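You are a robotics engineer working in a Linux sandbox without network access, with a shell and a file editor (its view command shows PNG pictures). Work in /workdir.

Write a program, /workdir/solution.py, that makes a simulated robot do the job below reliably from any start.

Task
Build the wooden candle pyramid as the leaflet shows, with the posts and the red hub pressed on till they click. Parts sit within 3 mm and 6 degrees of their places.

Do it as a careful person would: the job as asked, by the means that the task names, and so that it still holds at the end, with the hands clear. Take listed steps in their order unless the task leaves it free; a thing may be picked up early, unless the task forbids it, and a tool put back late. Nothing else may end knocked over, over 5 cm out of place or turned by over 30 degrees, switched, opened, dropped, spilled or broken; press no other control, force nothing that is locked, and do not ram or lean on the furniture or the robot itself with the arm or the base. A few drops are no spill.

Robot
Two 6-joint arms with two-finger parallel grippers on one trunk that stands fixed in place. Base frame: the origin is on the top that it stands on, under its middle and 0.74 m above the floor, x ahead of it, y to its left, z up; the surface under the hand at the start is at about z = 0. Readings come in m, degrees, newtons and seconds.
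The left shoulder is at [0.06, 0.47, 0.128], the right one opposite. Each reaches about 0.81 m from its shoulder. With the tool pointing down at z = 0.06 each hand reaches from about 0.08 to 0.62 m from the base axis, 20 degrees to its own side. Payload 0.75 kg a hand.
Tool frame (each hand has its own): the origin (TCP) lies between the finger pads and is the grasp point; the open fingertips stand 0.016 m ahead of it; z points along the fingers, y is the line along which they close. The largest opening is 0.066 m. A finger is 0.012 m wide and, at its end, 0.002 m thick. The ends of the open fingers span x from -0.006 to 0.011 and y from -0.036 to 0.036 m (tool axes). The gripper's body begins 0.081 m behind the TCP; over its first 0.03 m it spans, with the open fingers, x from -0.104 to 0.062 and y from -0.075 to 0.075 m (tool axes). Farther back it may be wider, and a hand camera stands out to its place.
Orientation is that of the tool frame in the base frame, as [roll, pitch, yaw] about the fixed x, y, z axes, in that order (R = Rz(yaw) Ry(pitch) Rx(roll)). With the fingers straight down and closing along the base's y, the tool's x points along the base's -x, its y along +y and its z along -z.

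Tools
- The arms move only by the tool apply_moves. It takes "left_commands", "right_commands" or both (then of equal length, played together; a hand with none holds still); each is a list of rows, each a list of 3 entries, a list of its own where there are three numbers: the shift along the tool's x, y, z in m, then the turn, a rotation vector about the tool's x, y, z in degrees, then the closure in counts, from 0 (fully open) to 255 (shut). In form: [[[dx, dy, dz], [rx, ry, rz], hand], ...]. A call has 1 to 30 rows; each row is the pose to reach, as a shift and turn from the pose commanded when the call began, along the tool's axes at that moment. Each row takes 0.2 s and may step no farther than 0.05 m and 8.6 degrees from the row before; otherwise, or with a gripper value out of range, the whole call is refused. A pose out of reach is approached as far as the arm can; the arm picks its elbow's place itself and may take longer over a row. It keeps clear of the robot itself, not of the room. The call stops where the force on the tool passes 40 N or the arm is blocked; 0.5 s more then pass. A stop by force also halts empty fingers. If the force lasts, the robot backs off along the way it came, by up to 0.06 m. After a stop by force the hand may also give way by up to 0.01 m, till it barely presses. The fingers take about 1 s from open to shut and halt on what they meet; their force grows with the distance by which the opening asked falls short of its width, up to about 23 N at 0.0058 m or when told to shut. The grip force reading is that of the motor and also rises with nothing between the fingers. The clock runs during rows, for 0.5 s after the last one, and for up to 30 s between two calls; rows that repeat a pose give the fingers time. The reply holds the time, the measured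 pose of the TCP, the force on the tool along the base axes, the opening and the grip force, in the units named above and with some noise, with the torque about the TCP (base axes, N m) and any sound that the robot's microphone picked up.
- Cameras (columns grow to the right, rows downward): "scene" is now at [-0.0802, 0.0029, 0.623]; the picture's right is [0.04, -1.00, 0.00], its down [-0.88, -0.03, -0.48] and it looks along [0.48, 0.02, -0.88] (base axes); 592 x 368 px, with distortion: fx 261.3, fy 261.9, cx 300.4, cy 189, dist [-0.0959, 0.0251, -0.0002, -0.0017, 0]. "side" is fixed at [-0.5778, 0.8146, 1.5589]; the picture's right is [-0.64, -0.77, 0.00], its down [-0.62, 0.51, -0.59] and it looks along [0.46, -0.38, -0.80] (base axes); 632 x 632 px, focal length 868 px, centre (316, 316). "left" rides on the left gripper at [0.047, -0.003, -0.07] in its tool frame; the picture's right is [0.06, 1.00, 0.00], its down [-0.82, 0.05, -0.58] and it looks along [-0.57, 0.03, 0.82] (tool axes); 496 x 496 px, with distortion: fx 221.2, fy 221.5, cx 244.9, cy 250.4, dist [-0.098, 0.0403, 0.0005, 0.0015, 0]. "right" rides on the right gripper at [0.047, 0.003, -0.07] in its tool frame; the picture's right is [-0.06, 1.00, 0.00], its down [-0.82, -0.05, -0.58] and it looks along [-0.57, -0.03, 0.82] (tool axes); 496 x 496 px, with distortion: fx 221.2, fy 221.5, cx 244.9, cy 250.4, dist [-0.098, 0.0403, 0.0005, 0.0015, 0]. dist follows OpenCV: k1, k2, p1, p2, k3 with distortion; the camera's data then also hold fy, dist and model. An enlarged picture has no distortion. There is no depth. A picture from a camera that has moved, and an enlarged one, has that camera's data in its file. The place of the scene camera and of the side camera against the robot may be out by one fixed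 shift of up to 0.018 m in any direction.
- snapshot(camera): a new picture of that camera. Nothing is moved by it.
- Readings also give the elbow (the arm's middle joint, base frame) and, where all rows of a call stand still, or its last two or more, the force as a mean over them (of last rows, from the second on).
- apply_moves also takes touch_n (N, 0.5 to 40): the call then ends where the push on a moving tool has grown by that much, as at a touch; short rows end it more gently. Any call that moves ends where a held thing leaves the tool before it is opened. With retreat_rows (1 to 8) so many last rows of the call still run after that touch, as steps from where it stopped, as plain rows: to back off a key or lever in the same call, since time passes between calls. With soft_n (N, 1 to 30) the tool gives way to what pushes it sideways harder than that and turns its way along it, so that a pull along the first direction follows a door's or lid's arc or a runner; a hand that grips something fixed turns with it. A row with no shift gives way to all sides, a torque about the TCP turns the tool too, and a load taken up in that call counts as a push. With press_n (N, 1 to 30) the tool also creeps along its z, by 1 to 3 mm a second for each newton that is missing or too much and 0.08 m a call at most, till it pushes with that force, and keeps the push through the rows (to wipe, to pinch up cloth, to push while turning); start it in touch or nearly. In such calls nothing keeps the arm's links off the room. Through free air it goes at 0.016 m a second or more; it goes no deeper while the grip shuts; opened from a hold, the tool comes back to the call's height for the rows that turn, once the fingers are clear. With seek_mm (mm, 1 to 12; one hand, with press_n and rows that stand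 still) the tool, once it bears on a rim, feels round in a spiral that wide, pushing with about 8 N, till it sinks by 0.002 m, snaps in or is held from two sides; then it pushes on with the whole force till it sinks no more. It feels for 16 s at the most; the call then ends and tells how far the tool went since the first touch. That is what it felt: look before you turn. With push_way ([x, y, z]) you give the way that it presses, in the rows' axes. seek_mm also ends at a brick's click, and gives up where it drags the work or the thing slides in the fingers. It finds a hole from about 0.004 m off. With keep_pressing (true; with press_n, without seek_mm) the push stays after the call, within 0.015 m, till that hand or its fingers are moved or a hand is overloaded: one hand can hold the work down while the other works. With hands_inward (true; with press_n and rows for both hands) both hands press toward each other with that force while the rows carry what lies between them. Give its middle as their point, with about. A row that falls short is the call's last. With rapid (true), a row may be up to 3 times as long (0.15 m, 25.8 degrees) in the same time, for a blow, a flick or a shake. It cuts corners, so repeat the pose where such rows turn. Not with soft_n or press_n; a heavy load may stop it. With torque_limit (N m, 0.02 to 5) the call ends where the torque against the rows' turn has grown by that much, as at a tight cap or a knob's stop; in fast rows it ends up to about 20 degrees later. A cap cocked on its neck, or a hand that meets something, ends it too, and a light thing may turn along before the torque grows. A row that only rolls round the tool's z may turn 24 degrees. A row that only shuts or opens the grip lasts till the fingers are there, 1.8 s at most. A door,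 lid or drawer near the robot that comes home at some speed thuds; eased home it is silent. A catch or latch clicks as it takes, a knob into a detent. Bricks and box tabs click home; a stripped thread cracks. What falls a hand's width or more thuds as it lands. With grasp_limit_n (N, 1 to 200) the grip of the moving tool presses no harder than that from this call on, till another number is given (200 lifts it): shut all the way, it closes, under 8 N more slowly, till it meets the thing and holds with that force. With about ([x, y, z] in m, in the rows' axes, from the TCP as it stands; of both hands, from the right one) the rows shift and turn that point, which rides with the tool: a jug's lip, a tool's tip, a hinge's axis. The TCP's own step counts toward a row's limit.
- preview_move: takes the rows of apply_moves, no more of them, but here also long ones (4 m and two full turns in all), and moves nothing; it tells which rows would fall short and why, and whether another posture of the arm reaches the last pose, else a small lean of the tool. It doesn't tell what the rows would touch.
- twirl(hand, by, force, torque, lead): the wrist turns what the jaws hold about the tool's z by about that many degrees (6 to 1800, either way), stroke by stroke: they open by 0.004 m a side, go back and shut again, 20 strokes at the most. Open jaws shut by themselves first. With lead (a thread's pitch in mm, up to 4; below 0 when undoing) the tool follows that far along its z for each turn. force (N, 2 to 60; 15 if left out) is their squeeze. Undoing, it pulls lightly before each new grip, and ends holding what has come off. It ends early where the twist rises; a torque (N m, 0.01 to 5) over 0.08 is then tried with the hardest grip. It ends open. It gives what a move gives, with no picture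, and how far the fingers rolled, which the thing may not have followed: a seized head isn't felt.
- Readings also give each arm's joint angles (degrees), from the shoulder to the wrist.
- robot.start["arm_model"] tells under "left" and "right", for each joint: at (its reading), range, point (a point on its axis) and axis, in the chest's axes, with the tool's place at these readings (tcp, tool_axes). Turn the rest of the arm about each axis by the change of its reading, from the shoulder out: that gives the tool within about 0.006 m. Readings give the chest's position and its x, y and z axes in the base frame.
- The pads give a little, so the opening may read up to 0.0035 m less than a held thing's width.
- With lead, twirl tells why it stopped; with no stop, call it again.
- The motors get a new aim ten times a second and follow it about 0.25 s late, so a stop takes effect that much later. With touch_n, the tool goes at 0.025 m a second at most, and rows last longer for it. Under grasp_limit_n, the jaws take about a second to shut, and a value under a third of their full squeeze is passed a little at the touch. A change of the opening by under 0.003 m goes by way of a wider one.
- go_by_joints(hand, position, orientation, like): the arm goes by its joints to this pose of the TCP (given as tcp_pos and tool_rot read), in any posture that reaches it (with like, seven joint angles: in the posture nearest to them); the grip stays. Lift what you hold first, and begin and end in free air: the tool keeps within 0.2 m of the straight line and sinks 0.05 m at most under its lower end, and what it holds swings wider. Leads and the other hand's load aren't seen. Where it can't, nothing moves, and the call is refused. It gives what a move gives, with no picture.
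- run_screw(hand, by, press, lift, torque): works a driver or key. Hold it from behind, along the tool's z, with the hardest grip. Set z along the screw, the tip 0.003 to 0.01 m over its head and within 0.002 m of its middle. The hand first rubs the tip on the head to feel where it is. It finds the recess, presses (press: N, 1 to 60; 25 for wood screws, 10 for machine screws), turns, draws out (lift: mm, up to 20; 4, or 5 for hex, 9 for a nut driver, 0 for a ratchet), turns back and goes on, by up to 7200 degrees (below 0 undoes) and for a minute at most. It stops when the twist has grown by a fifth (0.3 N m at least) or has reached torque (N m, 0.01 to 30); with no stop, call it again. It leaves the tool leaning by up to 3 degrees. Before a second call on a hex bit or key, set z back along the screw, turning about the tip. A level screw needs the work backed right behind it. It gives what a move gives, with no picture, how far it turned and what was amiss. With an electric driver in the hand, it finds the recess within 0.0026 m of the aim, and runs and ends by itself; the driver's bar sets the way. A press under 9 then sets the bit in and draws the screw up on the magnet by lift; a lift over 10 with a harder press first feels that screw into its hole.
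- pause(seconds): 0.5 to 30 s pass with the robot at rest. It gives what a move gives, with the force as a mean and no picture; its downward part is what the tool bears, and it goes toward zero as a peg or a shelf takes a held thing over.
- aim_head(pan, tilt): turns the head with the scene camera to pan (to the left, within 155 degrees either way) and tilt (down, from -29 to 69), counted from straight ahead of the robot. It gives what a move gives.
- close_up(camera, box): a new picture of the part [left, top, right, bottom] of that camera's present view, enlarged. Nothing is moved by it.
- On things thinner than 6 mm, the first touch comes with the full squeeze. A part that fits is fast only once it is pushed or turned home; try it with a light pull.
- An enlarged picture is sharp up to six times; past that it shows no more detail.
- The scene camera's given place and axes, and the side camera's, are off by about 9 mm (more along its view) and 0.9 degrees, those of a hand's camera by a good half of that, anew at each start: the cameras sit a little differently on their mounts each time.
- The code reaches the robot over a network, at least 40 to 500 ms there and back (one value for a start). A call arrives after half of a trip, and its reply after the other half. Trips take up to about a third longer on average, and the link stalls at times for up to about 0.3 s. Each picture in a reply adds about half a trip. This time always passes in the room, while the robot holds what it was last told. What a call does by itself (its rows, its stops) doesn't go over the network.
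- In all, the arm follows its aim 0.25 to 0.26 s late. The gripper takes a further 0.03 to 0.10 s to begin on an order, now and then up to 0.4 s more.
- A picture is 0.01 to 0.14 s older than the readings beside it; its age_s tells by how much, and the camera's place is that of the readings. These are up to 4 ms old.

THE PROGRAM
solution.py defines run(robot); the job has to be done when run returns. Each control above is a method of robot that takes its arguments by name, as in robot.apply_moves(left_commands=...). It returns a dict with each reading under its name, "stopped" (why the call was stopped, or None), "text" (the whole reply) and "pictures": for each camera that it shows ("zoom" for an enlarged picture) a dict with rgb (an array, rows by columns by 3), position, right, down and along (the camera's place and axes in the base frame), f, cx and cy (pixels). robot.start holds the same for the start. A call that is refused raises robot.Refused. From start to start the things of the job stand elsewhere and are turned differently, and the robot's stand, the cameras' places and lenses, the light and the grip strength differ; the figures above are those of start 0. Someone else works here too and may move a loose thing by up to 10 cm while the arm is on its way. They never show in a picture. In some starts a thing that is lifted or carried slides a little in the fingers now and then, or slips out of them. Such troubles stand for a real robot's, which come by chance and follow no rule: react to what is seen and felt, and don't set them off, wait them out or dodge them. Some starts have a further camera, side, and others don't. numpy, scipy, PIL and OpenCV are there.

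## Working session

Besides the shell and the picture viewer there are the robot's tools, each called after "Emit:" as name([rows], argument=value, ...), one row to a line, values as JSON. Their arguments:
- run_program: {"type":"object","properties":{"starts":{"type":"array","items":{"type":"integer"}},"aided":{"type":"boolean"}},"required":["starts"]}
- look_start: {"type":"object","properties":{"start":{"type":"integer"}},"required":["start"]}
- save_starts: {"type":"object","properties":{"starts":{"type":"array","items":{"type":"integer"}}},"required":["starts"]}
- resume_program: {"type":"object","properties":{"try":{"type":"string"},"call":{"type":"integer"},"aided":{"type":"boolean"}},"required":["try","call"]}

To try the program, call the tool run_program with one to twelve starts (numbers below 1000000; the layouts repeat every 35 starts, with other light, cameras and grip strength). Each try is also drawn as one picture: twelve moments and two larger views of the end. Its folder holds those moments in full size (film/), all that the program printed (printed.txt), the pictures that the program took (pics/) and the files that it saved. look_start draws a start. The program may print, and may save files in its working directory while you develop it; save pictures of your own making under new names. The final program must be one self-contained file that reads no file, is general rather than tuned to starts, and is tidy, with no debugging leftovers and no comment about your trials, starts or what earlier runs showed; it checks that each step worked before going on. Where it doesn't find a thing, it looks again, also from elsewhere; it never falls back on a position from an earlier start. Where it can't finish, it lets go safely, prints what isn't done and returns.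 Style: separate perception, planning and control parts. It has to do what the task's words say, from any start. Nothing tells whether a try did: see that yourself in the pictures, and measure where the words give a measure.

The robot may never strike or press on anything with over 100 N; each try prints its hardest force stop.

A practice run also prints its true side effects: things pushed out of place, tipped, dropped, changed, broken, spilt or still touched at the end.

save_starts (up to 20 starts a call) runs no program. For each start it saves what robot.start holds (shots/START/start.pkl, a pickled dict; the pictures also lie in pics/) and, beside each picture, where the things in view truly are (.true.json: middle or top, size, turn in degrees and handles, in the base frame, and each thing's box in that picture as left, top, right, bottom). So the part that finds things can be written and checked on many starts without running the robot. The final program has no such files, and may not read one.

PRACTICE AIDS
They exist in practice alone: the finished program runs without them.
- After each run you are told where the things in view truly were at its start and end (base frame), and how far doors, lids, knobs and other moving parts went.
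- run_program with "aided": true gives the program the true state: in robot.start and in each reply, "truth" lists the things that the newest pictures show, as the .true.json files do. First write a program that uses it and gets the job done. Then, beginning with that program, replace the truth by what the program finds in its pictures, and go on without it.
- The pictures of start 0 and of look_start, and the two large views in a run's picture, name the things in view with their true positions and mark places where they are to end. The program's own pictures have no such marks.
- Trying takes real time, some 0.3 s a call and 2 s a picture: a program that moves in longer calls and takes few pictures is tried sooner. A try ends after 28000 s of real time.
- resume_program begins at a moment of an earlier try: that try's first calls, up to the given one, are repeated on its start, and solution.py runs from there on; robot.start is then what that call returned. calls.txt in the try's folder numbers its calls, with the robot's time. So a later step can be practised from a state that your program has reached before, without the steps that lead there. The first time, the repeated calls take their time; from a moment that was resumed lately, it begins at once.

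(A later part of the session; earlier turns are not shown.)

View /tmp/ends035.png

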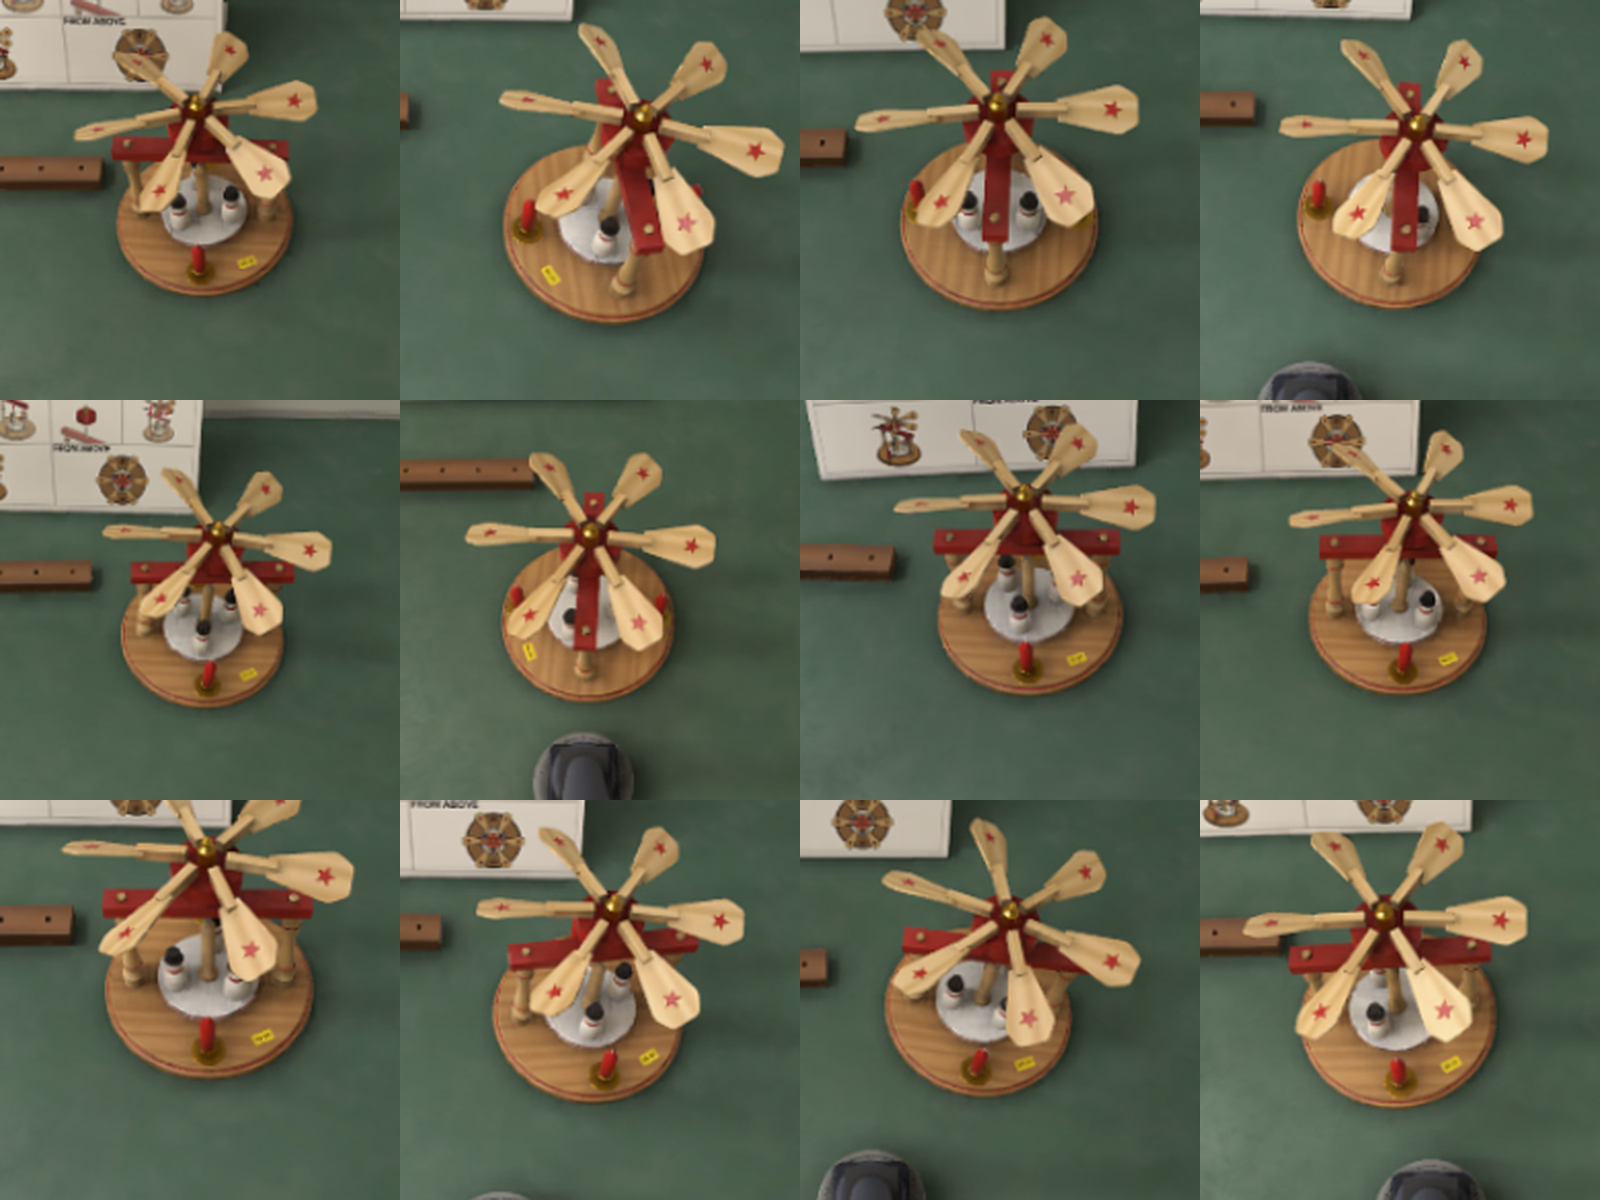

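Emit:
run_program(starts=[140,141,142,143,144,145,146,147,148,149,150,151])

```text
start 140: the program ran to its end; ended at 941 s after 536 calls; force stops 0; side effects: none; picture: runs/036_start140/film.png
truly, at the start (base frame, m): pyramid base middle [0.394, -0.011, 0.016], turned -68.0 degrees; turntable middle [0.497, -0.279, 0.076], turned -177.0 degrees; wooden snowman middle [0.282, -0.396, 0.025], turned 106.0 degrees; wooden snowman middle [0.134, 0.05, 0.025], turned 170.0 degrees; wooden snowman middle [0.241, -0.255, 0.025], turned -145.0 degrees; small red candle middle [0.472, -0.178, 0.028], turned -52.0 degrees; small red candle middle [0.179, 0.044, 0.028], turned -81.0 degrees; red crossbar middle [0.255, 0.41, 0.006], turned -165.0 degrees; wooden vane middle [0.266, 0.544, 0.006], turned -34.0 degrees; wooden vane middle [0.145, 0.254, 0.006], turned 170.0 degrees; wooden vane middle [0.37, 0.343, 0.02], turned -180.0 degrees; wooden vane middle [0.266, 0.196, 0.006], turned 114.0 degrees; wooden vane middle [0.504, 0.31, 0.006], turned -126.0 degrees; wooden vane middle [0.494, 0.209, 0.006], turned 152.0 degrees; turned post middle [0.231, -0.109, 0.061], turned -92.0 degrees; turned post middle [0.508, -0.382, 0.061], turned -85.0 degrees
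truly, at the end (base frame, m): pyramid base middle [0.394, -0.011, 0.016], turned -68.0 degrees; turntable middle [0.394, -0.011, 0.095], turned 1.0 degrees; wooden snowman middle [0.364, 0.005, 0.052], turned -117.0 degrees; wooden snowman middle [0.423, 0.007, 0.052], turned -155.0 degrees; wooden snowman middle [0.395, -0.045, 0.052], turned 20.0 degrees; small red candle middle [0.318, -0.042, 0.046], turned -34.0 degrees; small red candle middle [0.471, 0.02, 0.046], turned -88.0 degrees; red crossbar middle [0.395, -0.011, 0.127], turned 112.0 degrees; wooden vane middle [0.413, -0.075, 0.174], turned -74.0 degrees; wooden vane middle [0.459, -0.027, 0.174], turned -14.0 degrees; wooden vane middle [0.376, 0.053, 0.175], turned 106.0 degrees; wooden vane middle [0.44, 0.037, 0.175], turned 46.0 degrees; wooden vane middle [0.33, 0.005, 0.174], turned 166.0 degrees; wooden vane middle [0.348, -0.059, 0.174], turned -134.0 degrees; turned post middle [0.367, 0.057, 0.077], turned -69.0 degrees; turned post middle [0.422, -0.08, 0.077], turned -48.0 degrees
The pyramid is built.

start 141: the program ran to its end; ended at 1386 s after 734 calls; force stops 0; side effects: none; picture: runs/036_start141/film.png
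truly, at the start (base frame, m): pyramid base middle [0.302, -0.104, 0.016], turned -15.0 degrees; turntable middle [0.447, -0.336, 0.076], turned -176.0 degrees; wooden snowman middle [0.13, -0.363, 0.025], turned 54.0 degrees; wooden snowman middle [0.293, -0.426, 0.025], turned 72.0 degrees; wooden snowman middle [0.315, -0.283, 0.025], turned 166.0 degrees; small red candle middle [0.129, -0.296, 0.028], turned 171.0 degrees; small red candle middle [0.551, -0.244, 0.028], turned 142.0 degrees; red crossbar middle [0.19, 0.067, 0.006], turned -171.0 degrees; wooden vane middle [0.347, 0.234, 0.006], turned -62.0 degrees; wooden vane middle [0.191, 0.347, 0.006], turned -67.0 degrees; wooden vane middle [0.311, 0.395, 0.006], turned 4.0 degrees; wooden vane middle [0.134, 0.194, 0.006], turned -45.0 degrees; wooden vane middle [0.487, 0.298, 0.006], turned 60.0 degrees; wooden vane middle [0.473, -0.056, 0.006], turned 67.0 degrees; turned post middle [0.34, -0.355, 0.061], turned -116.0 degrees; turned post middle [0.272, -0.378, 0.061], turned -86.0 degrees
truly, at the end (base frame, m): pyramid base middle [0.302, -0.104, 0.016], turned -15.0 degrees; turntable middle [0.302, -0.104, 0.095], turned 123.0 degrees; wooden snowman middle [0.304, -0.138, 0.052], turned -95.0 degrees; wooden snowman middle [0.271, -0.088, 0.052], turned -30.0 degrees; wooden snowman middle [0.33, -0.085, 0.052], turned 94.0 degrees; small red candle middle [0.323, -0.025, 0.046], turned 22.0 degrees; small red candle middle [0.28, -0.183, 0.046], turned 162.0 degrees; red crossbar middle [0.302, -0.103, 0.127], turned 165.0 degrees; wooden vane middle [0.238, -0.123, 0.175], turned -163.0 degrees; wooden vane middle [0.365, -0.084, 0.174], turned 17.0 degrees; wooden vane middle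 [0.35, -0.149, 0.174], turned -43.0 degrees; wooden vane middle [0.317, -0.039, 0.175], turned 77.0 degrees; wooden vane middle [0.287, -0.168, 0.174], turned -103.0 degrees; wooden vane middle [0.253, -0.059, 0.174], turned 137.0 degrees; turned post middle [0.231, -0.084, 0.077], turned -120.0 degrees; turned post middle [0.373, -0.123, 0.077], turned -103.0 degrees
The pyramid is built.

start 142: the program ran to its end; ended at 1164 s after 670 calls; force stops 0; side effects: none; picture: runs/036_start142/film.png
truly, at the start (base frame, m): pyramid base middle [0.341, -0.004, 0.016], turned -91.0 degrees; turntable middle [0.487, -0.293, 0.076], turned -91.0 degrees; wooden snowman middle [0.165, -0.036, 0.025], turned 133.0 degrees; wooden snowman middle [0.406, -0.15, 0.025], turned -46.0 degrees; wooden snowman middle [0.232, -0.337, 0.025], turned 131.0 degrees; small red candle middle [0.271, -0.145, 0.028], turned -17.0 degrees; small red candle middle [0.288, -0.253, 0.028], turned -54.0 degrees; red crossbar middle [0.147, 0.309, 0.006], turned 122.0 degrees; wooden vane middle [0.311, 0.346, 0.006], turned -91.0 degrees; wooden vane middle [0.493, 0.364, 0.006], turned -94.0 degrees; wooden vane middle [0.532, 0.04, 0.006], turned -103.0 degrees; wooden vane middle [0.502, 0.234, 0.006], turned -21.0 degrees; wooden vane middle [0.293, 0.179, 0.006], turned -171.0 degrees; wooden vane middle [0.137, 0.104, 0.006], turned -137.0 degrees; turned post middle [0.319, -0.205, 0.061], turned -114.0 degrees; turned post middle [0.333, -0.363, 0.061], turned -67.0 degrees
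truly, at the end (base frame, m): pyramid base middle [0.341, -0.004, 0.016], turned -91.0 degrees; turntable middle [0.341, -0.004, 0.095], turned 70.0 degrees; wooden snowman middle [0.373, -0.016, 0.052], turned 21.0 degrees; wooden snowman middle [0.335, 0.03, 0.052], turned 100.0 degrees; wooden snowman middle [0.314, -0.026, 0.052], turned -95.0 degrees; small red candle middle [0.423, -0.005, 0.046], turned -35.0 degrees; small red candle middle [0.259, -0.002, 0.046], turned -42.0 degrees; red crossbar middle [0.341, -0.004, 0.127], turned 89.0 degrees; wooden vane middle [0.337, -0.07, 0.174], turned -93.0 degrees; wooden vane middle [0.282, -0.034, 0.175], turned -153.0 degrees; wooden vane middle [0.345, 0.063, 0.174], turned 87.0 degrees; wooden vane middle [0.397, -0.04, 0.174], turned -33.0 degrees; wooden vane middle [0.285, 0.032, 0.175], turned 147.0 degrees; wooden vane middle [0.4, 0.027, 0.174], turned 27.0 degrees; turned post middle [0.34, -0.078, 0.077], turned -101.0 degrees; turned post middle [0.342, 0.07, 0.077], turned -141.0 degrees
The pyramid is built.

start 143: the program ran to its end; ended at 961 s after 648 calls; force stops 0; side effects: none; picture: runs/036_start143/film.png
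truly, at the start (base frame, m): pyramid base middle [0.331, -0.063, 0.016], turned -88.0 degrees; turntable middle [0.431, -0.263, 0.076], turned -6.0 degrees; wooden snowman middle [0.438, -0.431, 0.025], turned -104.0 degrees; wooden snowman middle [0.515, -0.27, 0.025], turned 99.0 degrees; wooden snowman middle [0.278, -0.387, 0.025], turned 106.0 degrees; small red candle middle [0.403, -0.351, 0.028], turned 125.0 degrees; small red candle middle [0.297, -0.289, 0.028], turned 122.0 degrees; red crossbar middle [0.275, 0.159, 0.006], turned -90.0 degrees; wooden vane middle [0.502, 0.411, 0.006], turned 66.0 degrees; wooden vane middle [0.388, 0.448, 0.006], turned 62.0 degrees; wooden vane middle [0.285, 0.347, 0.006], turned 106.0 degrees; wooden vane middle [0.37, 0.193, 0.02], turned -180.0 degrees; wooden vane middle [0.493, 0.164, 0.006], turned -58.0 degrees; wooden vane middle [0.161, 0.151, 0.006], turned 125.0 degrees; turned post middle [0.245, -0.315, 0.061], turned -87.0 degrees; turned post middle [0.505, -0.463, 0.061], turned -88.0 degrees
truly, at the end (base frame, m): pyramid base middle [0.331, -0.063, 0.016], turned -88.0 degrees; turntable middle [0.33, -0.063, 0.095], turned 151.0 degrees; wooden snowman middle [0.296, -0.063, 0.052], turned -96.0 degrees; wooden snowman middle [0.347, -0.034, 0.052], turned -31.0 degrees; wooden snowman middle [0.348, -0.093, 0.052], turned 152.0 degrees; small red candle middle [0.412, -0.061, 0.046], turned 155.0 degrees; small red candle middle [0.249, -0.065, 0.046], turned 174.0 degrees; red crossbar middle [0.33, -0.064, 0.127], turned -88.0 degrees; wooden vane middle [0.329, 0.003, 0.174], turned 91.0 degrees; wooden vane middle [0.272, -0.032, 0.175], turned 151.0 degrees; wooden vane middle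 [0.274, -0.098, 0.175], turned -149.0 degrees; wooden vane middle [0.332, -0.13, 0.174], turned -89.0 degrees; wooden vane middle [0.387, -0.028, 0.174], turned 31.0 degrees; wooden vane middle [0.388, -0.095, 0.174], turned -29.0 degrees; turned post middle [0.329, 0.011, 0.077], turned -70.0 degrees; turned post middle [0.333, -0.137, 0.077], turned -42.0 degrees
Setback: the candle has turned in the fingers
The pyramid is built.

start 144: the program ran to its end; ended at 994 s after 601 calls; force stops 0; side effects: none; picture: runs/036_start144/film.png
truly, at the start (base frame, m): pyramid base middle [0.286, -0.052, 0.016], turned 179.0 degrees; turntable middle [0.12, -0.264, 0.076], turned -161.0 degrees; wooden snowman middle [0.496, -0.194, 0.025], turned 146.0 degrees; wooden snowman middle [0.299, -0.411, 0.025], turned -79.0 degrees; wooden snowman middle [0.427, -0.197, 0.025], turned -53.0 degrees; small red candle middle [0.223, -0.261, 0.028], turned -21.0 degrees; small red candle middle [0.284, -0.34, 0.028], turned -66.0 degrees; red crossbar middle [0.16, 0.285, 0.006], turned 110.0 degrees; wooden vane middle [0.209, 0.482, 0.006], turned -109.0 degrees; wooden vane middle [0.319, 0.343, 0.02], turned -180.0 degrees; wooden vane middle [0.319, 0.293, 0.02], turned -180.0 degrees; wooden vane middle [0.277, 0.175, 0.006], turned -145.0 degrees; wooden vane middle [0.464, 0.13, 0.006], turned -130.0 degrees; wooden vane middle [0.095, 0.076, 0.006], turned 110.0 degrees; turned post middle [0.377, -0.284, 0.061], turned -129.0 degrees; turned post middle [0.377, -0.378, 0.061], turned -97.0 degrees
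truly, at the end (base frame, m): pyramid base middle [0.286, -0.053, 0.016], turned 179.0 degrees; turntable middle [0.286, -0.052, 0.095], turned 152.0 degrees; wooden snowman middle [0.304, -0.081, 0.052], turned 180.0 degrees; wooden snowman middle [0.252, -0.054, 0.052], turned -138.0 degrees; wooden snowman middle [0.302, -0.022, 0.052], turned -174.0 degrees; small red candle middle [0.287, 0.029, 0.046], turned -26.0 degrees; small red candle middle [0.285, -0.135, 0.046], turned -44.0 degrees; red crossbar middle [0.286, -0.052, 0.127], turned -1.0 degrees; wooden vane middle [0.223, -0.073, 0.174], turned -162.0 degrees; wooden vane middle [0.335, -0.097, 0.175], turned -42.0 degrees; wooden vane middle [0.272, -0.117, 0.174], turned -102.0 degrees; wooden vane middle [0.349, -0.032, 0.175], turned 18.0 degrees; wooden vane middle [0.3, 0.013, 0.175], turned 78.0 degrees; wooden vane middle [0.236, -0.008, 0.174], turned 138.0 degrees; turned post middle [0.36, -0.053, 0.077], turned -129.0 degrees; turned post middle [0.212, -0.052, 0.077], turned -39.0 degrees
The pyramid is built.

start 145: the program ran to its end; ended at 1404 s after 812 calls; force stops 0; side effects: none; picture: runs/036_start145/film.png
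truly, at the start (base frame, m): pyramid base middle [0.34, 0.023, 0.016], turned -90.0 degrees; turntable middle [0.392, -0.173, 0.076], turned 84.0 degrees; wooden snowman middle [0.172, -0.113, 0.025], turned 2.0 degrees; wooden snowman middle [0.253, -0.277, 0.025], turned 160.0 degrees; wooden snowman middle [0.211, -0.425, 0.025], turned -96.0 degrees; small red candle middle [0.183, -0.042, 0.028], turned -98.0 degrees; small red candle middle [0.225, -0.143, 0.028], turned -108.0 degrees; red crossbar middle [0.276, 0.27, 0.006], turned -94.0 degrees; wooden vane middle [0.205, 0.455, 0.006], turned -142.0 degrees; wooden vane middle [0.148, 0.305, 0.006], turned -159.0 degrees; wooden vane middle [0.503, 0.492, 0.006], turned 71.0 degrees; wooden vane middle [0.11, 0.117, 0.006], turned 159.0 degrees; wooden vane middle [0.483, 0.283, 0.006], turned 47.0 degrees; wooden vane middle [0.364, 0.215, 0.02], turned -174.0 degrees; turned post middle [0.315, -0.257, 0.061], turned -66.0 degrees; turned post middle [0.415, -0.41, 0.061], turned -64.0 degrees
truly, at the end (base frame, m): pyramid base middle [0.34, 0.023, 0.016], turned -90.0 degrees; turntable middle [0.338, 0.024, 0.107], turned -167.0 degrees; wooden snowman middle [0.368, 0.015, 0.063], turned 165.0 degrees; wooden snowman middle [0.328, 0.058, 0.066], turned 97.0 degrees; wooden snowman middle [0.311, 0.001, 0.065], turned 127.0 degrees; small red candle middle [0.422, 0.023, 0.046], turned -131.0 degrees; small red candle middle [0.258, 0.023, 0.046], turned -101.0 degrees; red crossbar middle [0.339, 0.022, 0.127], turned -90.0 degrees; wooden vane middle [0.388, 0.068, 0.186], turned 45.0 degrees; wooden vane middle [0.295, -0.026, 0.187], turned -135.0 degrees; wooden vane middle [0.277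, 0.038, 0.19], turned 165.0 degrees; wooden vane middle [0.359, -0.043, 0.184], turned -75.0 degrees; wooden vane middle [0.324, 0.085, 0.189], turned 105.0 degrees; wooden vane middle [0.405, 0.005, 0.183], turned -14.0 degrees; turned post middle [0.34, 0.097, 0.077], turned -21.0 degrees; turned post middle [0.34, -0.051, 0.077], turned -19.0 degrees
Setback: the turntable is not in the hand as it should be
Setback: the turntable is not in the hand as it should be
Setback: stopped in row 13 (right hand): the held thing left the tool; the commanded pose is now the measured one
Setback: the vane would not go in
Setback: the vane did not go home
Setback: the vane did not go home
Not done: fitting 1 x hub

start 146: the program ran to its end; ended at 923 s after 550 calls; force stops 0; side effects: none; picture: runs/036_start146/film.png
truly, at the start (base frame, m): pyramid base middle [0.398, 0.03, 0.016], turned -91.0 degrees; turntable middle [0.426, -0.262, 0.076], turned 168.0 degrees; wooden snowman middle [0.552, -0.146, 0.025], turned -19.0 degrees; wooden snowman middle [0.116, -0.282, 0.025], turned 104.0 degrees; wooden snowman middle [0.557, -0.192, 0.025], turned -78.0 degrees; small red candle middle [0.566, -0.334, 0.028], turned 27.0 degrees; small red candle middle [0.201, -0.169, 0.028], turned -165.0 degrees; red crossbar middle [0.258, 0.281, 0.006], turned -89.0 degrees; wooden vane middle [0.275, 0.524, 0.006], turned 14.0 degrees; wooden vane middle [0.37, 0.393, 0.02], turned -180.0 degrees; wooden vane middle [0.37, 0.343, 0.02], turned -180.0 degrees; wooden vane middle [0.139, 0.196, 0.006], turned 84.0 degrees; wooden vane middle [0.494, 0.312, 0.006], turned -116.0 degrees; wooden vane middle [0.326, 0.261, 0.006], turned 36.0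 degrees; turned post middle [0.24, -0.127, 0.061], turned -115.0 degrees; turned post middle [0.406, -0.38, 0.061], turned -92.0 degrees
truly, at the end (base frame, m): pyramid base middle [0.398, 0.031, 0.016], turned -91.0 degrees; turntable middle [0.398, 0.031, 0.095], turned -12.0 degrees; wooden snowman middle [0.391, -0.002, 0.052], turned 61.0 degrees; wooden snowman middle [0.373, 0.054, 0.052], turned 179.0 degrees; wooden snowman middle [0.431, 0.042, 0.052], turned 60.0 degrees; small red candle middle [0.316, 0.032, 0.046], turned 73.0 degrees; small red candle middle [0.48, 0.03, 0.046], turned 162.0 degrees; red crossbar middle [0.399, 0.031, 0.127], turned -91.0 degrees; wooden vane middle [0.401, -0.035, 0.174], turned -87.0 degrees; wooden vane middle [0.342, -0.005, 0.174], turned -147.0 degrees; wooden vane middle [0.457, 0.001, 0.174], turned -27.0 degrees; wooden vane middle [0.454, 0.067, 0.174], turned 33.0 degrees; wooden vane middle [0.339, 0.061, 0.174], turned 153.0 degrees; wooden vane middle [0.395, 0.097, 0.175], turned 93.0 degrees; turned post middle [0.399, 0.105, 0.077], turned -90.0 degrees; turned post middle [0.397, -0.043, 0.077], turned -61.0 degrees
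The pyramid is built.

start 147: the program ran to its end; ended at 1008 s after 610 calls; force stops 0; side effects: none; picture: runs/036_start147/film.png
truly, at the start (base frame, m): pyramid base middle [0.322, 0.034, 0.016], turned -90.0 degrees; turntable middle [0.452, -0.157, 0.076], turned 90.0 degrees; wooden snowman middle [0.468, -0.076, 0.025], turned 88.0 degrees; wooden snowman middle [0.138, -0.066, 0.025], turned -160.0 degrees; wooden snowman middle [0.332, -0.153, 0.025], turned 91.0 degrees; small red candle middle [0.236, -0.108, 0.028], turned 24.0 degrees; small red candle middle [0.086, -0.231, 0.028], turned 51.0 degrees; red crossbar middle [0.457, 0.528, 0.006], turned 166.0 degrees; wooden vane middle [0.106, 0.172, 0.006], turned -125.0 degrees; wooden vane middle [0.478, 0.289, 0.006], turned 36.0 degrees; wooden vane middle [0.162, 0.354, 0.006], turned 4.0 degrees; wooden vane middle [0.366, 0.285, 0.02], turned 179.0 degrees; wooden vane middle [0.283, 0.209, 0.006], turned 14.0 degrees; wooden vane middle [0.544, 0.05, 0.006], turned -102.0 degrees; turned post middle [0.35, -0.211, 0.061], turned -66.0 degrees; turned post middle [0.384, -0.354, 0.061], turned -56.0 degrees
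truly, at the end (base frame, m): pyramid base middle [0.322, 0.034, 0.016], turned -90.0 degrees; turntable middle [0.322, 0.034, 0.095], turned 32.0 degrees; wooden snowman middle [0.288, 0.033, 0.052], turned 46.0 degrees; wooden snowman middle [0.338, 0.064, 0.052], turned 111.0 degrees; wooden snowman middle [0.34, 0.005, 0.052], turned -56.0 degrees; small red candle middle [0.24, 0.034, 0.046], turned 40.0 degrees; small red candle middle [0.404, 0.034, 0.046], turned 38.0 degrees; red crossbar middle [0.322, 0.034, 0.127], turned 90.0 degrees; wooden vane middle [0.286, 0.09, 0.174], turned 122.0 degrees; wooden vane middle [0.291, -0.025, 0.175], turned -118.0 degrees; wooden vane middle [0.255, 0.031, 0.175], turned -178.0 degrees; wooden vane middle [0.388, 0.037, 0.174], turned 2.0 degrees; wooden vane middle [0.357, -0.022, 0.174], turned -58.0 degrees; wooden vane middle [0.352, 0.093, 0.174], turned 62.0 degrees; turned post middle [0.322, -0.04, 0.077], turned -51.0 degrees; turned post middle [0.322, 0.108, 0.077], turned -161.0 degrees
Setback: the hub is not where it was
The pyramid is built.

start 148: the program ran to its end; ended at 1146 s after 636 calls; force stops 0; side effects: none; picture: runs/036_start148/film.png
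truly, at the start (base frame, m): pyramid base middle [0.34, 0.023, 0.016], turned -90.0 degrees; turntable middle [0.288, -0.478, 0.076], turned 134.0 degrees; wooden snowman middle [0.513, 0.108, 0.025], turned 139.0 degrees; wooden snowman middle [0.232, -0.275, 0.025], turned 164.0 degrees; wooden snowman middle [0.265, -0.149, 0.025], turned -12.0 degrees; small red candle middle [0.414, -0.176, 0.028], turned 99.0 degrees; small red candle middle [0.484, 0.019, 0.028], turned 2.0 degrees; red crossbar middle [0.07, 0.129, 0.006], turned 87.0 degrees; wooden vane middle [0.37, 0.443, 0.02], turned 180.0 degrees; wooden vane middle [0.37, 0.393, 0.02], turned -180.0 degrees; wooden vane middle [0.208, 0.535, 0.006], turned 98.0 degrees; wooden vane middle [0.474, 0.324, 0.006], turned 49.0 degrees; wooden vane middle [0.486, 0.198, 0.006], turned -88.0 degrees; wooden vane middle [0.258, 0.234, 0.006], turned -72.0 degrees; turned post middle [0.367, -0.195, 0.061], turned -116.0 degrees; turned post middle [0.478, -0.356, 0.061], turned -89.0 degrees
truly, at the end (base frame, m): pyramid base middle [0.34, 0.023, 0.016], turned -90.0 degrees; turntable middle [0.34, 0.023, 0.095], turned 91.0 degrees; wooden snowman middle [0.375, 0.024, 0.052], turned -68.0 degrees; wooden snowman middle [0.322, 0.052, 0.052], turned -60.0 degrees; wooden snowman middle [0.324, -0.007, 0.052], turned 142.0 degrees; small red candle middle [0.422, 0.023, 0.046], turned 77.0 degrees; small red candle middle [0.258, 0.022, 0.046], turned -15.0 degrees; red crossbar middle [0.341, 0.023, 0.127], turned 90.0 degrees; wooden vane middle [0.341, -0.043, 0.174], turned -89.0 degrees; wooden vane middle [0.398, -0.009, 0.174], turned -29.0 degrees; wooden vane middle [0.339, 0.089,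 0.175], turned 91.0 degrees; wooden vane middle [0.282, 0.055, 0.174], turned 151.0 degrees; wooden vane middle [0.283, -0.011, 0.175], turned -149.0 degrees; wooden vane middle [0.397, 0.057, 0.175], turned 31.0 degrees; turned post middle [0.34, 0.097, 0.077], turned -40.0 degrees; turned post middle [0.34, -0.051, 0.077], turned -45.0 degrees
Setback: the candle does not come in line
The pyramid is built.

start 149: the program ran to its end; ended at 1244 s after 853 calls; force stops 0; side effects: none; picture: runs/036_start149/film.png
truly, at the start (base frame, m): pyramid base middle [0.34, 0.023, 0.016], turned -90.0 degrees; turntable middle [0.527, -0.154, 0.076], turned 71.0 degrees; wooden snowman middle [0.236, -0.26, 0.025], turned -178.0 degrees; wooden snowman middle [0.181, 0.111, 0.025], turned 80.0 degrees; wooden snowman middle [0.522, -0.355, 0.025], turned 89.0 degrees; small red candle middle [0.351, -0.116, 0.028], turned 4.0 degrees; small red candle middle [0.398, -0.31, 0.028], turned 157.0 degrees; red crossbar middle [0.149, 0.209, 0.006], turned 25.0 degrees; wooden vane middle [0.512, 0.08, 0.006], turned -80.0 degrees; wooden vane middle [0.495, 0.313, 0.006], turned 173.0 degrees; wooden vane middle [0.498, 0.492, 0.006], turned 26.0 degrees; wooden vane middle [0.351, 0.29, 0.02], turned -178.0 degrees; wooden vane middle [0.141, 0.337, 0.006], turned 44.0 degrees; wooden vane middle [0.469, 0.231, 0.006], turned 47.0 degrees; turned post middle [0.351, -0.255, 0.061], turned -127.0 degrees; turned post middle [0.524, -0.317, 0.061], turned -91.0 degrees
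truly, at the end (base frame, m): pyramid base middle [0.341, 0.023, 0.016], turned -90.0 degrees; turntable middle [0.34, 0.024, 0.095], turned -35.0 degrees; wooden snowman middle [0.374, 0.02, 0.052], turned 97.0 degrees; wooden snowman middle [0.326, 0.054, 0.052], turned -94.0 degrees; wooden snowman middle [0.32, -0.005, 0.052], turned 37.0 degrees; small red candle middle [0.258, 0.023, 0.046], turned 13.0 degrees; small red candle middle [0.423, 0.024, 0.046], turned -123.0 degrees; red crossbar middle [0.34, 0.023, 0.127], turned 90.0 degrees; wooden vane middle [0.329, 0.089, 0.174], turned 100.0 degrees; wooden vane middle [0.403, 0.001, 0.174], turned -20.0 degrees; wooden vane middle [0.391, 0.066, 0.174], turned 40.0 degrees; wooden vane middle [0.352, -0.042, 0.174], turned -80.0 degrees; wooden vane middle [0.278, 0.046, 0.175], turned 160.0 degrees; wooden vane middle [0.29, -0.019, 0.175], turned -140.0 degrees; turned post middle [0.34, 0.097, 0.077], turned -100.0 degrees; turned post middle [0.341, -0.051, 0.077], turned -47.0 degrees
Setback: the turntable is not where it was
Setback: the right arm has no free way
Setback: the candle has turned in the fingers
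Setback: the candle would not go in
Setback: the candle would not go in
The pyramid is built.

start 150: the program ran to its end; ended at 1022 s after 652 calls; force stops 0; side effects: none; picture: runs/036_start150/film.png
truly, at the start (base frame, m): pyramid base middle [0.257, 0.032, 0.016], turned -6.0 degrees; turntable middle [0.316, -0.195, 0.076], turned -171.0 degrees; wooden snowman middle [0.446, -0.064, 0.025], turned -127.0 degrees; wooden snowman middle [0.091, -0.318, 0.025], turned -128.0 degrees; wooden snowman middle [0.193, -0.265, 0.025], turned -21.0 degrees; small red candle middle [0.277, -0.406, 0.028], turned 123.0 degrees; small red candle middle [0.389, -0.3, 0.028], turned 161.0 degrees; red crossbar middle [-0.024, 0.148, 0.006], turned -125.0 degrees; wooden vane middle [0.211, 0.492, 0.006], turned -144.0 degrees; wooden vane middle [0.385, 0.291, 0.006], turned 129.0 degrees; wooden vane middle [0.173, 0.348, 0.006], turned -78.0 degrees; wooden vane middle [0.071, 0.221, 0.006], turned 79.0 degrees; wooden vane middle [0.27, 0.243, 0.02], turned 180.0 degrees; wooden vane middle [0.27, 0.193, 0.02], turned 180.0 degrees; turned post middle [0.16, -0.2, 0.061], turned -84.0 degrees; turned post middle [0.197, -0.361, 0.061], turned -124.0 degrees
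truly, at the end (base frame, m): pyramid base middle [0.257, 0.032, 0.016], turned -6.0 degrees; turntable middle [0.257, 0.032, 0.095], turned -162.0 degrees; wooden snowman middle [0.29, 0.025, 0.052], turned 100.0 degrees; wooden snowman middle [0.246, 0.065, 0.052], turned -120.0 degrees; wooden snowman middle [0.233, 0.007, 0.052], turned -171.0 degrees; small red candle middle [0.266, 0.114, 0.046], turned 168.0 degrees; small red candle middle [0.248, -0.049, 0.046], turned 125.0 degrees; red crossbar middle [0.257, 0.032, 0.127], turned -6.0 degrees; wooden vane middle [0.26, -0.034, 0.174], turned -87.0 degrees; wooden vane middle [0.316, 0.002, 0.174], turned -27.0 degrees; wooden vane middle [0.312, 0.069, 0.174], turned 33.0 degrees; wooden vane middle [0.253, 0.098, 0.174], turned 93.0 degrees; wooden vane middle [0.201, -0.004, 0.174], turned -147.0 degrees; wooden vane middle [0.197, 0.062, 0.175], turned 153.0 degrees; turned post middle [0.183, 0.04, 0.077], turned -166.0 degrees; turned post middle [0.331, 0.024, 0.077], turned -163.0 degrees
Setback: right hand out of reach, approached as far as the arm can
Setback: the candle has turned in the fingers
Setback: the hub is not where it was
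The pyramid is built.

start 151: the program ran to its end; ended at 971 s after 659 calls; force stops 0; side effects: none; picture: runs/036_start151/film.png
truly, at the start (base frame, m): pyramid base middle [0.332, 0.03, 0.016], turned -89.0 degrees; turntable middle [0.393, -0.248, 0.076], turned 0.0 degrees; wooden snowman middle [0.371, -0.143, 0.025], turned -170.0 degrees; wooden snowman middle [0.191, -0.208, 0.025], turned 62.0 degrees; wooden snowman middle [0.212, -0.139, 0.025], turned -88.0 degrees; small red candle middle [0.109, -0.263, 0.028], turned -122.0 degrees; small red candle middle [0.284, -0.342, 0.028], turned 91.0 degrees; red crossbar middle [0.107, 0.089, 0.006], turned -113.0 degrees; wooden vane middle [0.508, 0.269, 0.006], turned -73.0 degrees; wooden vane middle [0.369, 0.393, 0.02], turned -180.0 degrees; wooden vane middle [0.34, 0.227, 0.006], turned -114.0 degrees; wooden vane middle [0.201, 0.48, 0.006], turned 43.0 degrees; wooden vane middle [0.219, 0.296, 0.006], turned 61.0 degrees; wooden vane middle [0.527, 0.123, 0.006], turned -112.0 degrees; turned post middle [0.315, -0.224, 0.061], turned -85.0 degrees; turned post middle [0.28, -0.285, 0.061], turned -95.0 degrees
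truly, at the end (base frame, m): pyramid base middle [0.332, 0.03, 0.016], turned -89.0 degrees; turntable middle [0.332, 0.03, 0.095], turned 171.0 degrees; wooden snowman middle [0.338, 0.063, 0.052], turned 137.0 degrees; wooden snowman middle [0.3, 0.018, 0.052], turned -172.0 degrees; wooden snowman middle [0.358, 0.008, 0.052], turned 157.0 degrees; small red candle middle [0.414, 0.03, 0.046], turned 152.0 degrees; small red candle middle [0.25, 0.029, 0.046], turned 68.0 degrees; red crossbar middle [0.333, 0.03, 0.127], turned -89.0 degrees; wooden vane middle [0.387, 0.067, 0.174], turned 35.0 degrees; wooden vane middle [0.392, 0.001, 0.174], turned -25.0 degrees; wooden vane middle [0.338, -0.036, 0.175], turned -85.0 degrees; wooden vane middle [0.327, 0.096, 0.174], turned 95.0 degrees; wooden vane middle [0.278, -0.008, 0.175], turned -145.0 degrees; wooden vane middle [0.272, 0.058, 0.175], turned 155.0 degrees; turned post middle [0.333, -0.044, 0.077], turned -55.0 degrees; turned post middle [0.332, 0.104, 0.077], turned -110.0 degrees
The pyramid is built.
```

View /workdir/runs/036_start145/film.png

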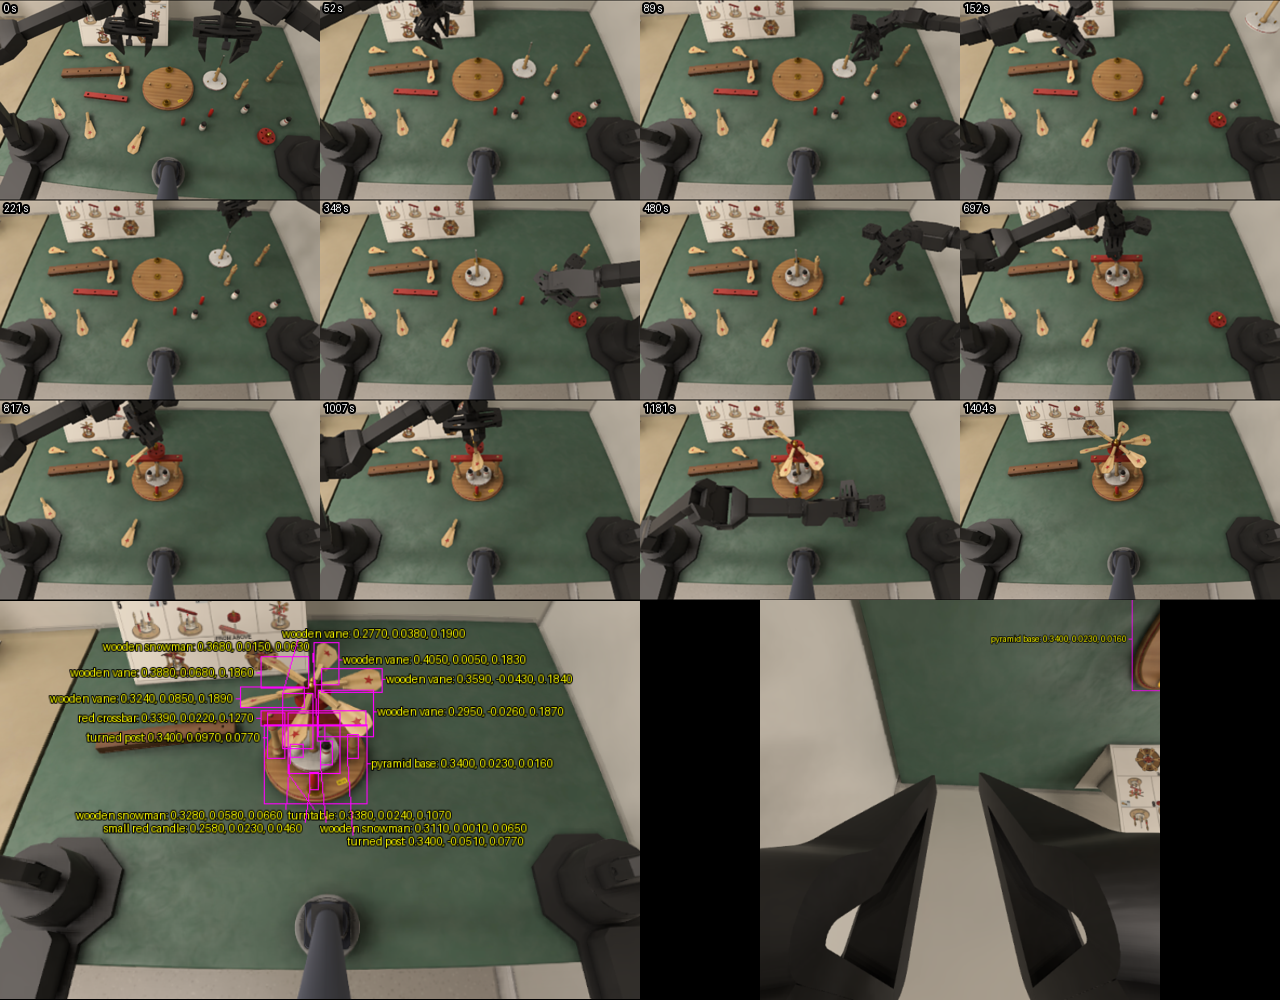

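```bash
cd /workdir && wc -l src/*.py && grep -n "left the tool" runs/036_start145/calls.txt | cut -c1-300; head -5 runs/036_start145/calls.txt | cut -c1-300; ls runs/036_start145/pics | wc -l
```

```text
   122 src/a_geometry.py
   149 src/b_solids.py
   200 src/c_parts.py
   207 src/d_vision.py
    72 src/e_arm.py
   218 src/f_belief.py
   191 src/g_eyes.py
   243 src/h_survey.py
   155 src/j_space.py
   384 src/k_plan.py
   198 src/m_control.py
   271 src/n_skills.py
   176 src/o_job.py
  2586 total
1 0.9 s go_by_joints
2 5.4 s apply_moves
3 6.4 s go_by_joints
4 11.2 s apply_moves
5 12.6 s aim_head
652
```

```bash
cd /workdir && cat src/o_job.py
```

```text
# ======================================================================================
# The job
# ======================================================================================

class Job:
    """Works through the leaflet, always from what is known now, and looks again after every setback."""

    MOST_MOVES, MOST_SETBACKS, MOST_STALLS, TILT = 160, 40, 4, 63

    def __init__(self, robot):
        self.rig = Rig(robot)
        self.scene = Scene(self.rig)
        self.eyes, self.planner = Eyes(self.rig, self.scene), Planner(self.scene)
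        self.survey = Survey(self.rig, self.scene, self.eyes)
        self.worker = Worker(self.rig, self.scene, self.eyes, self.survey, self.planner)
        self.hands = list(self.rig.hands.values())
        self.move, self.intent, self.sought = None, None, set()
        self.setbacks, self.fumbles, self.stalls, self.upset, self.done = 0, 0, 0, False, False

    # ---- Knowing where everything is

    def prepare(self):
        """Clears the view, finds everything, and brings the hands' cameras and the head's into agreement."""
        for hand in self.hands:
            hand.travel([hand.parking])
        self.rig.call('aim_head', pan=0, tilt=self.TILT)
        self.survey.map_table(self.survey.overview(self.rig.head))
        self.find_lost()
        base = self.scene.one(BASE)
        if not self.scene.known(base):
            raise Setback('the base is nowhere to be seen')
        for hand in self.hands:
            self.eyes.find_mount(hand)
            for turn in (45, 0, -45):
                tool = self.planner.outlook(hand, base.world()[:3, 3], turn)
                if tool is not None:
                    self.worker.go(hand, tool, 25)
                    self.eyes.look(hand.camera, base)
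            self.worker.park(hand)
        self.survey.map_table(self.survey.overview(self.rig.head))

    def find_lost(self):
        """Looks with the head: into the seats, straight ahead, and if need be to both sides."""
        self.survey.search_seats(self.rig.head)
        if not self.survey.sweep(self.rig.head, self.survey.overview(self.rig.head)):
            for pan in (35, -35):
                self.rig.call('aim_head', pan=pan, tilt=self.TILT)
                if self.survey.sweep(self.rig.head, self.survey.overview(self.rig.head)):
                    break
            self.rig.call('aim_head', pan=0, tilt=self.TILT)
        self.sought = set(self.scene.lost())

    def look_about(self, kind):
        """Looks with the hands till a part of this kind is found: where it was, behind the pyramid, and all over."""
        low, high = self.scene.table
        points = [part.world()[:3, 3] for part in self.scene.loose(kind)]
        for part in self.scene.loose(kind):
            self.scene.forget(part)
        points += [base.world()[:3, 3] + X * 60 for base in self.scene.all(BASE)]
        points += list(low + (high - low) * grid((0.65, 0.3), (0.2, 0.5, 0.8), [0]))
        for hand in sorted(self.hands, key=lambda hand: norm(hand.kinematics.shoulder - points[0])):
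            for point in points:
                wanted = self.scene.free(kind) and not self.scene.loose(kind)
                tool = self.planner.outlook(hand, point, 0) if wanted else None
                if tool is not None:
                    self.worker.go(hand, tool, 25)
                    self.survey.search_seats(hand.camera)
                    self.survey.search(hand.camera, self.survey.overview(hand.camera))
            self.worker.park(hand)

    def take_stock(self, kind, thorough):
        """Checks that all is where it was, and looks for what is not."""
        doubts = self.survey.doubts() + (self.scene.loose(kind) if thorough else [])
        if doubts or thorough or set(self.scene.lost()) - self.sought:
            self.worker.park(*self.hands)
            self.survey.recheck(doubts)
            if self.scene.lost():
                self.find_lost()
        self.sought &= set(self.scene.lost())
        if not self.scene.all(BASE):
            self.stall('the base is nowhere to be seen')

    # ---- Building

    def kind_due(self):
        return (self.scene.free() or self.scene.seats[::-1])[0].kind

    def stall(self, reason):
        self.stalls += 1
        raise Setback(reason)

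    def take_next(self):
        if not self.scene.free():
            self.worker.park(*self.hands)
        self.take_stock(self.kind_due(), self.stalls > 0)
        if self.scene.free() and (self.stalls == 2 or not self.scene.loose(self.kind_due())):
            self.look_about(self.kind_due())
        self.done, kind = not self.scene.free(), self.kind_due()
        if self.done:
            return
        self.planner.leeway = 1.5 * self.stalls
        self.move = move = self.planner.next_move(kind)
        if move is None:
            self.stall(f'no {kind.name} can be brought to its place')
        self.worker.park(*(hand for hand in self.hands if hand is not move.hand))
        self.fumbles, self.stalls, self.intent = 0, 0, (move.hand, move.part.world() @ move.hold)
        if move.part.parent is None:
            self.worker.pick(move)
        else:
            self.worker.crank(move)

    def put_load(self, hand):
        if self.fumbles == 2 or not self.scene.all(BASE):
            self.take_stock(hand.load.kind, True)
        fitting = hand.load.kind is self.kind_due() and not self.move.grip.spare and self.fumbles < 4
        place = self.planner.seat_for(hand) if fitting else None
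        if place:
            self.intent = (hand, place[1] @ inverse(hand.load.frame))
            self.worker.fit(hand, *place)
        else:
            self.put_aside(hand)

    def put_aside(self, hand):
        spot = self.planner.spot_for(hand, None if self.fumbles else self.move.spot)
        if spot is None:
            self.stall(f'there is no place to put the {hand.load.kind.name}')
        self.intent = (hand, spot @ inverse(hand.load.frame))
        self.worker.set_down(hand, spot)

    def advance(self):
        loaded = [hand for hand in self.hands if hand.load]
        if loaded:
            self.put_load(loaded[0])
        else:
            self.take_next()

    def retire(self):
        """Leaves both hands empty and clear."""
        for hand in self.hands:
            if hand.load:
                self.put_aside(hand)
        self.worker.park(*self.hands)

    def attempt(self, action):
        """Runs the action, after backing off from the last setback; tells whether it went as planned.

        A picture from which nothing can be worked out counts as a setback too."""
        self.intent = None
        try:
            for hand in self.hands if self.upset else ():
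                self.worker.back_off(hand)
            self.upset = False
            action()
        except (Setback, ValueError) as setback:
            print(f'Setback: {setback}')
            self.setbacks, self.fumbles, self.upset = self.setbacks + 1, self.fumbles + 1, True
            if self.intent:
                self.planner.taboos[self.intent[0]].append(self.intent[1])
        return not self.upset

    def run(self):
        if any(self.attempt(self.prepare) for _ in range(3)):
            for _ in range(self.MOST_MOVES):
                if self.done or self.setbacks >= self.MOST_SETBACKS or self.stalls >= self.MOST_STALLS:
                    break
                self.attempt(self.advance)
        clear = any(self.attempt(self.retire) for _ in range(5))
        missing = collections.Counter(seat.kind.name for seat in self.scene.seats if not (seat.part and seat.holds(seat.part)))
        undone = [f'fitting {count} x {name}' for name, count in missing.items()] + ['clearing the hands'] * (not clear)
        print('Not done: ' + ', '.join(undone) if undone else 'The pyramid is built.')


def run(robot):
    Job(robot).run()
```

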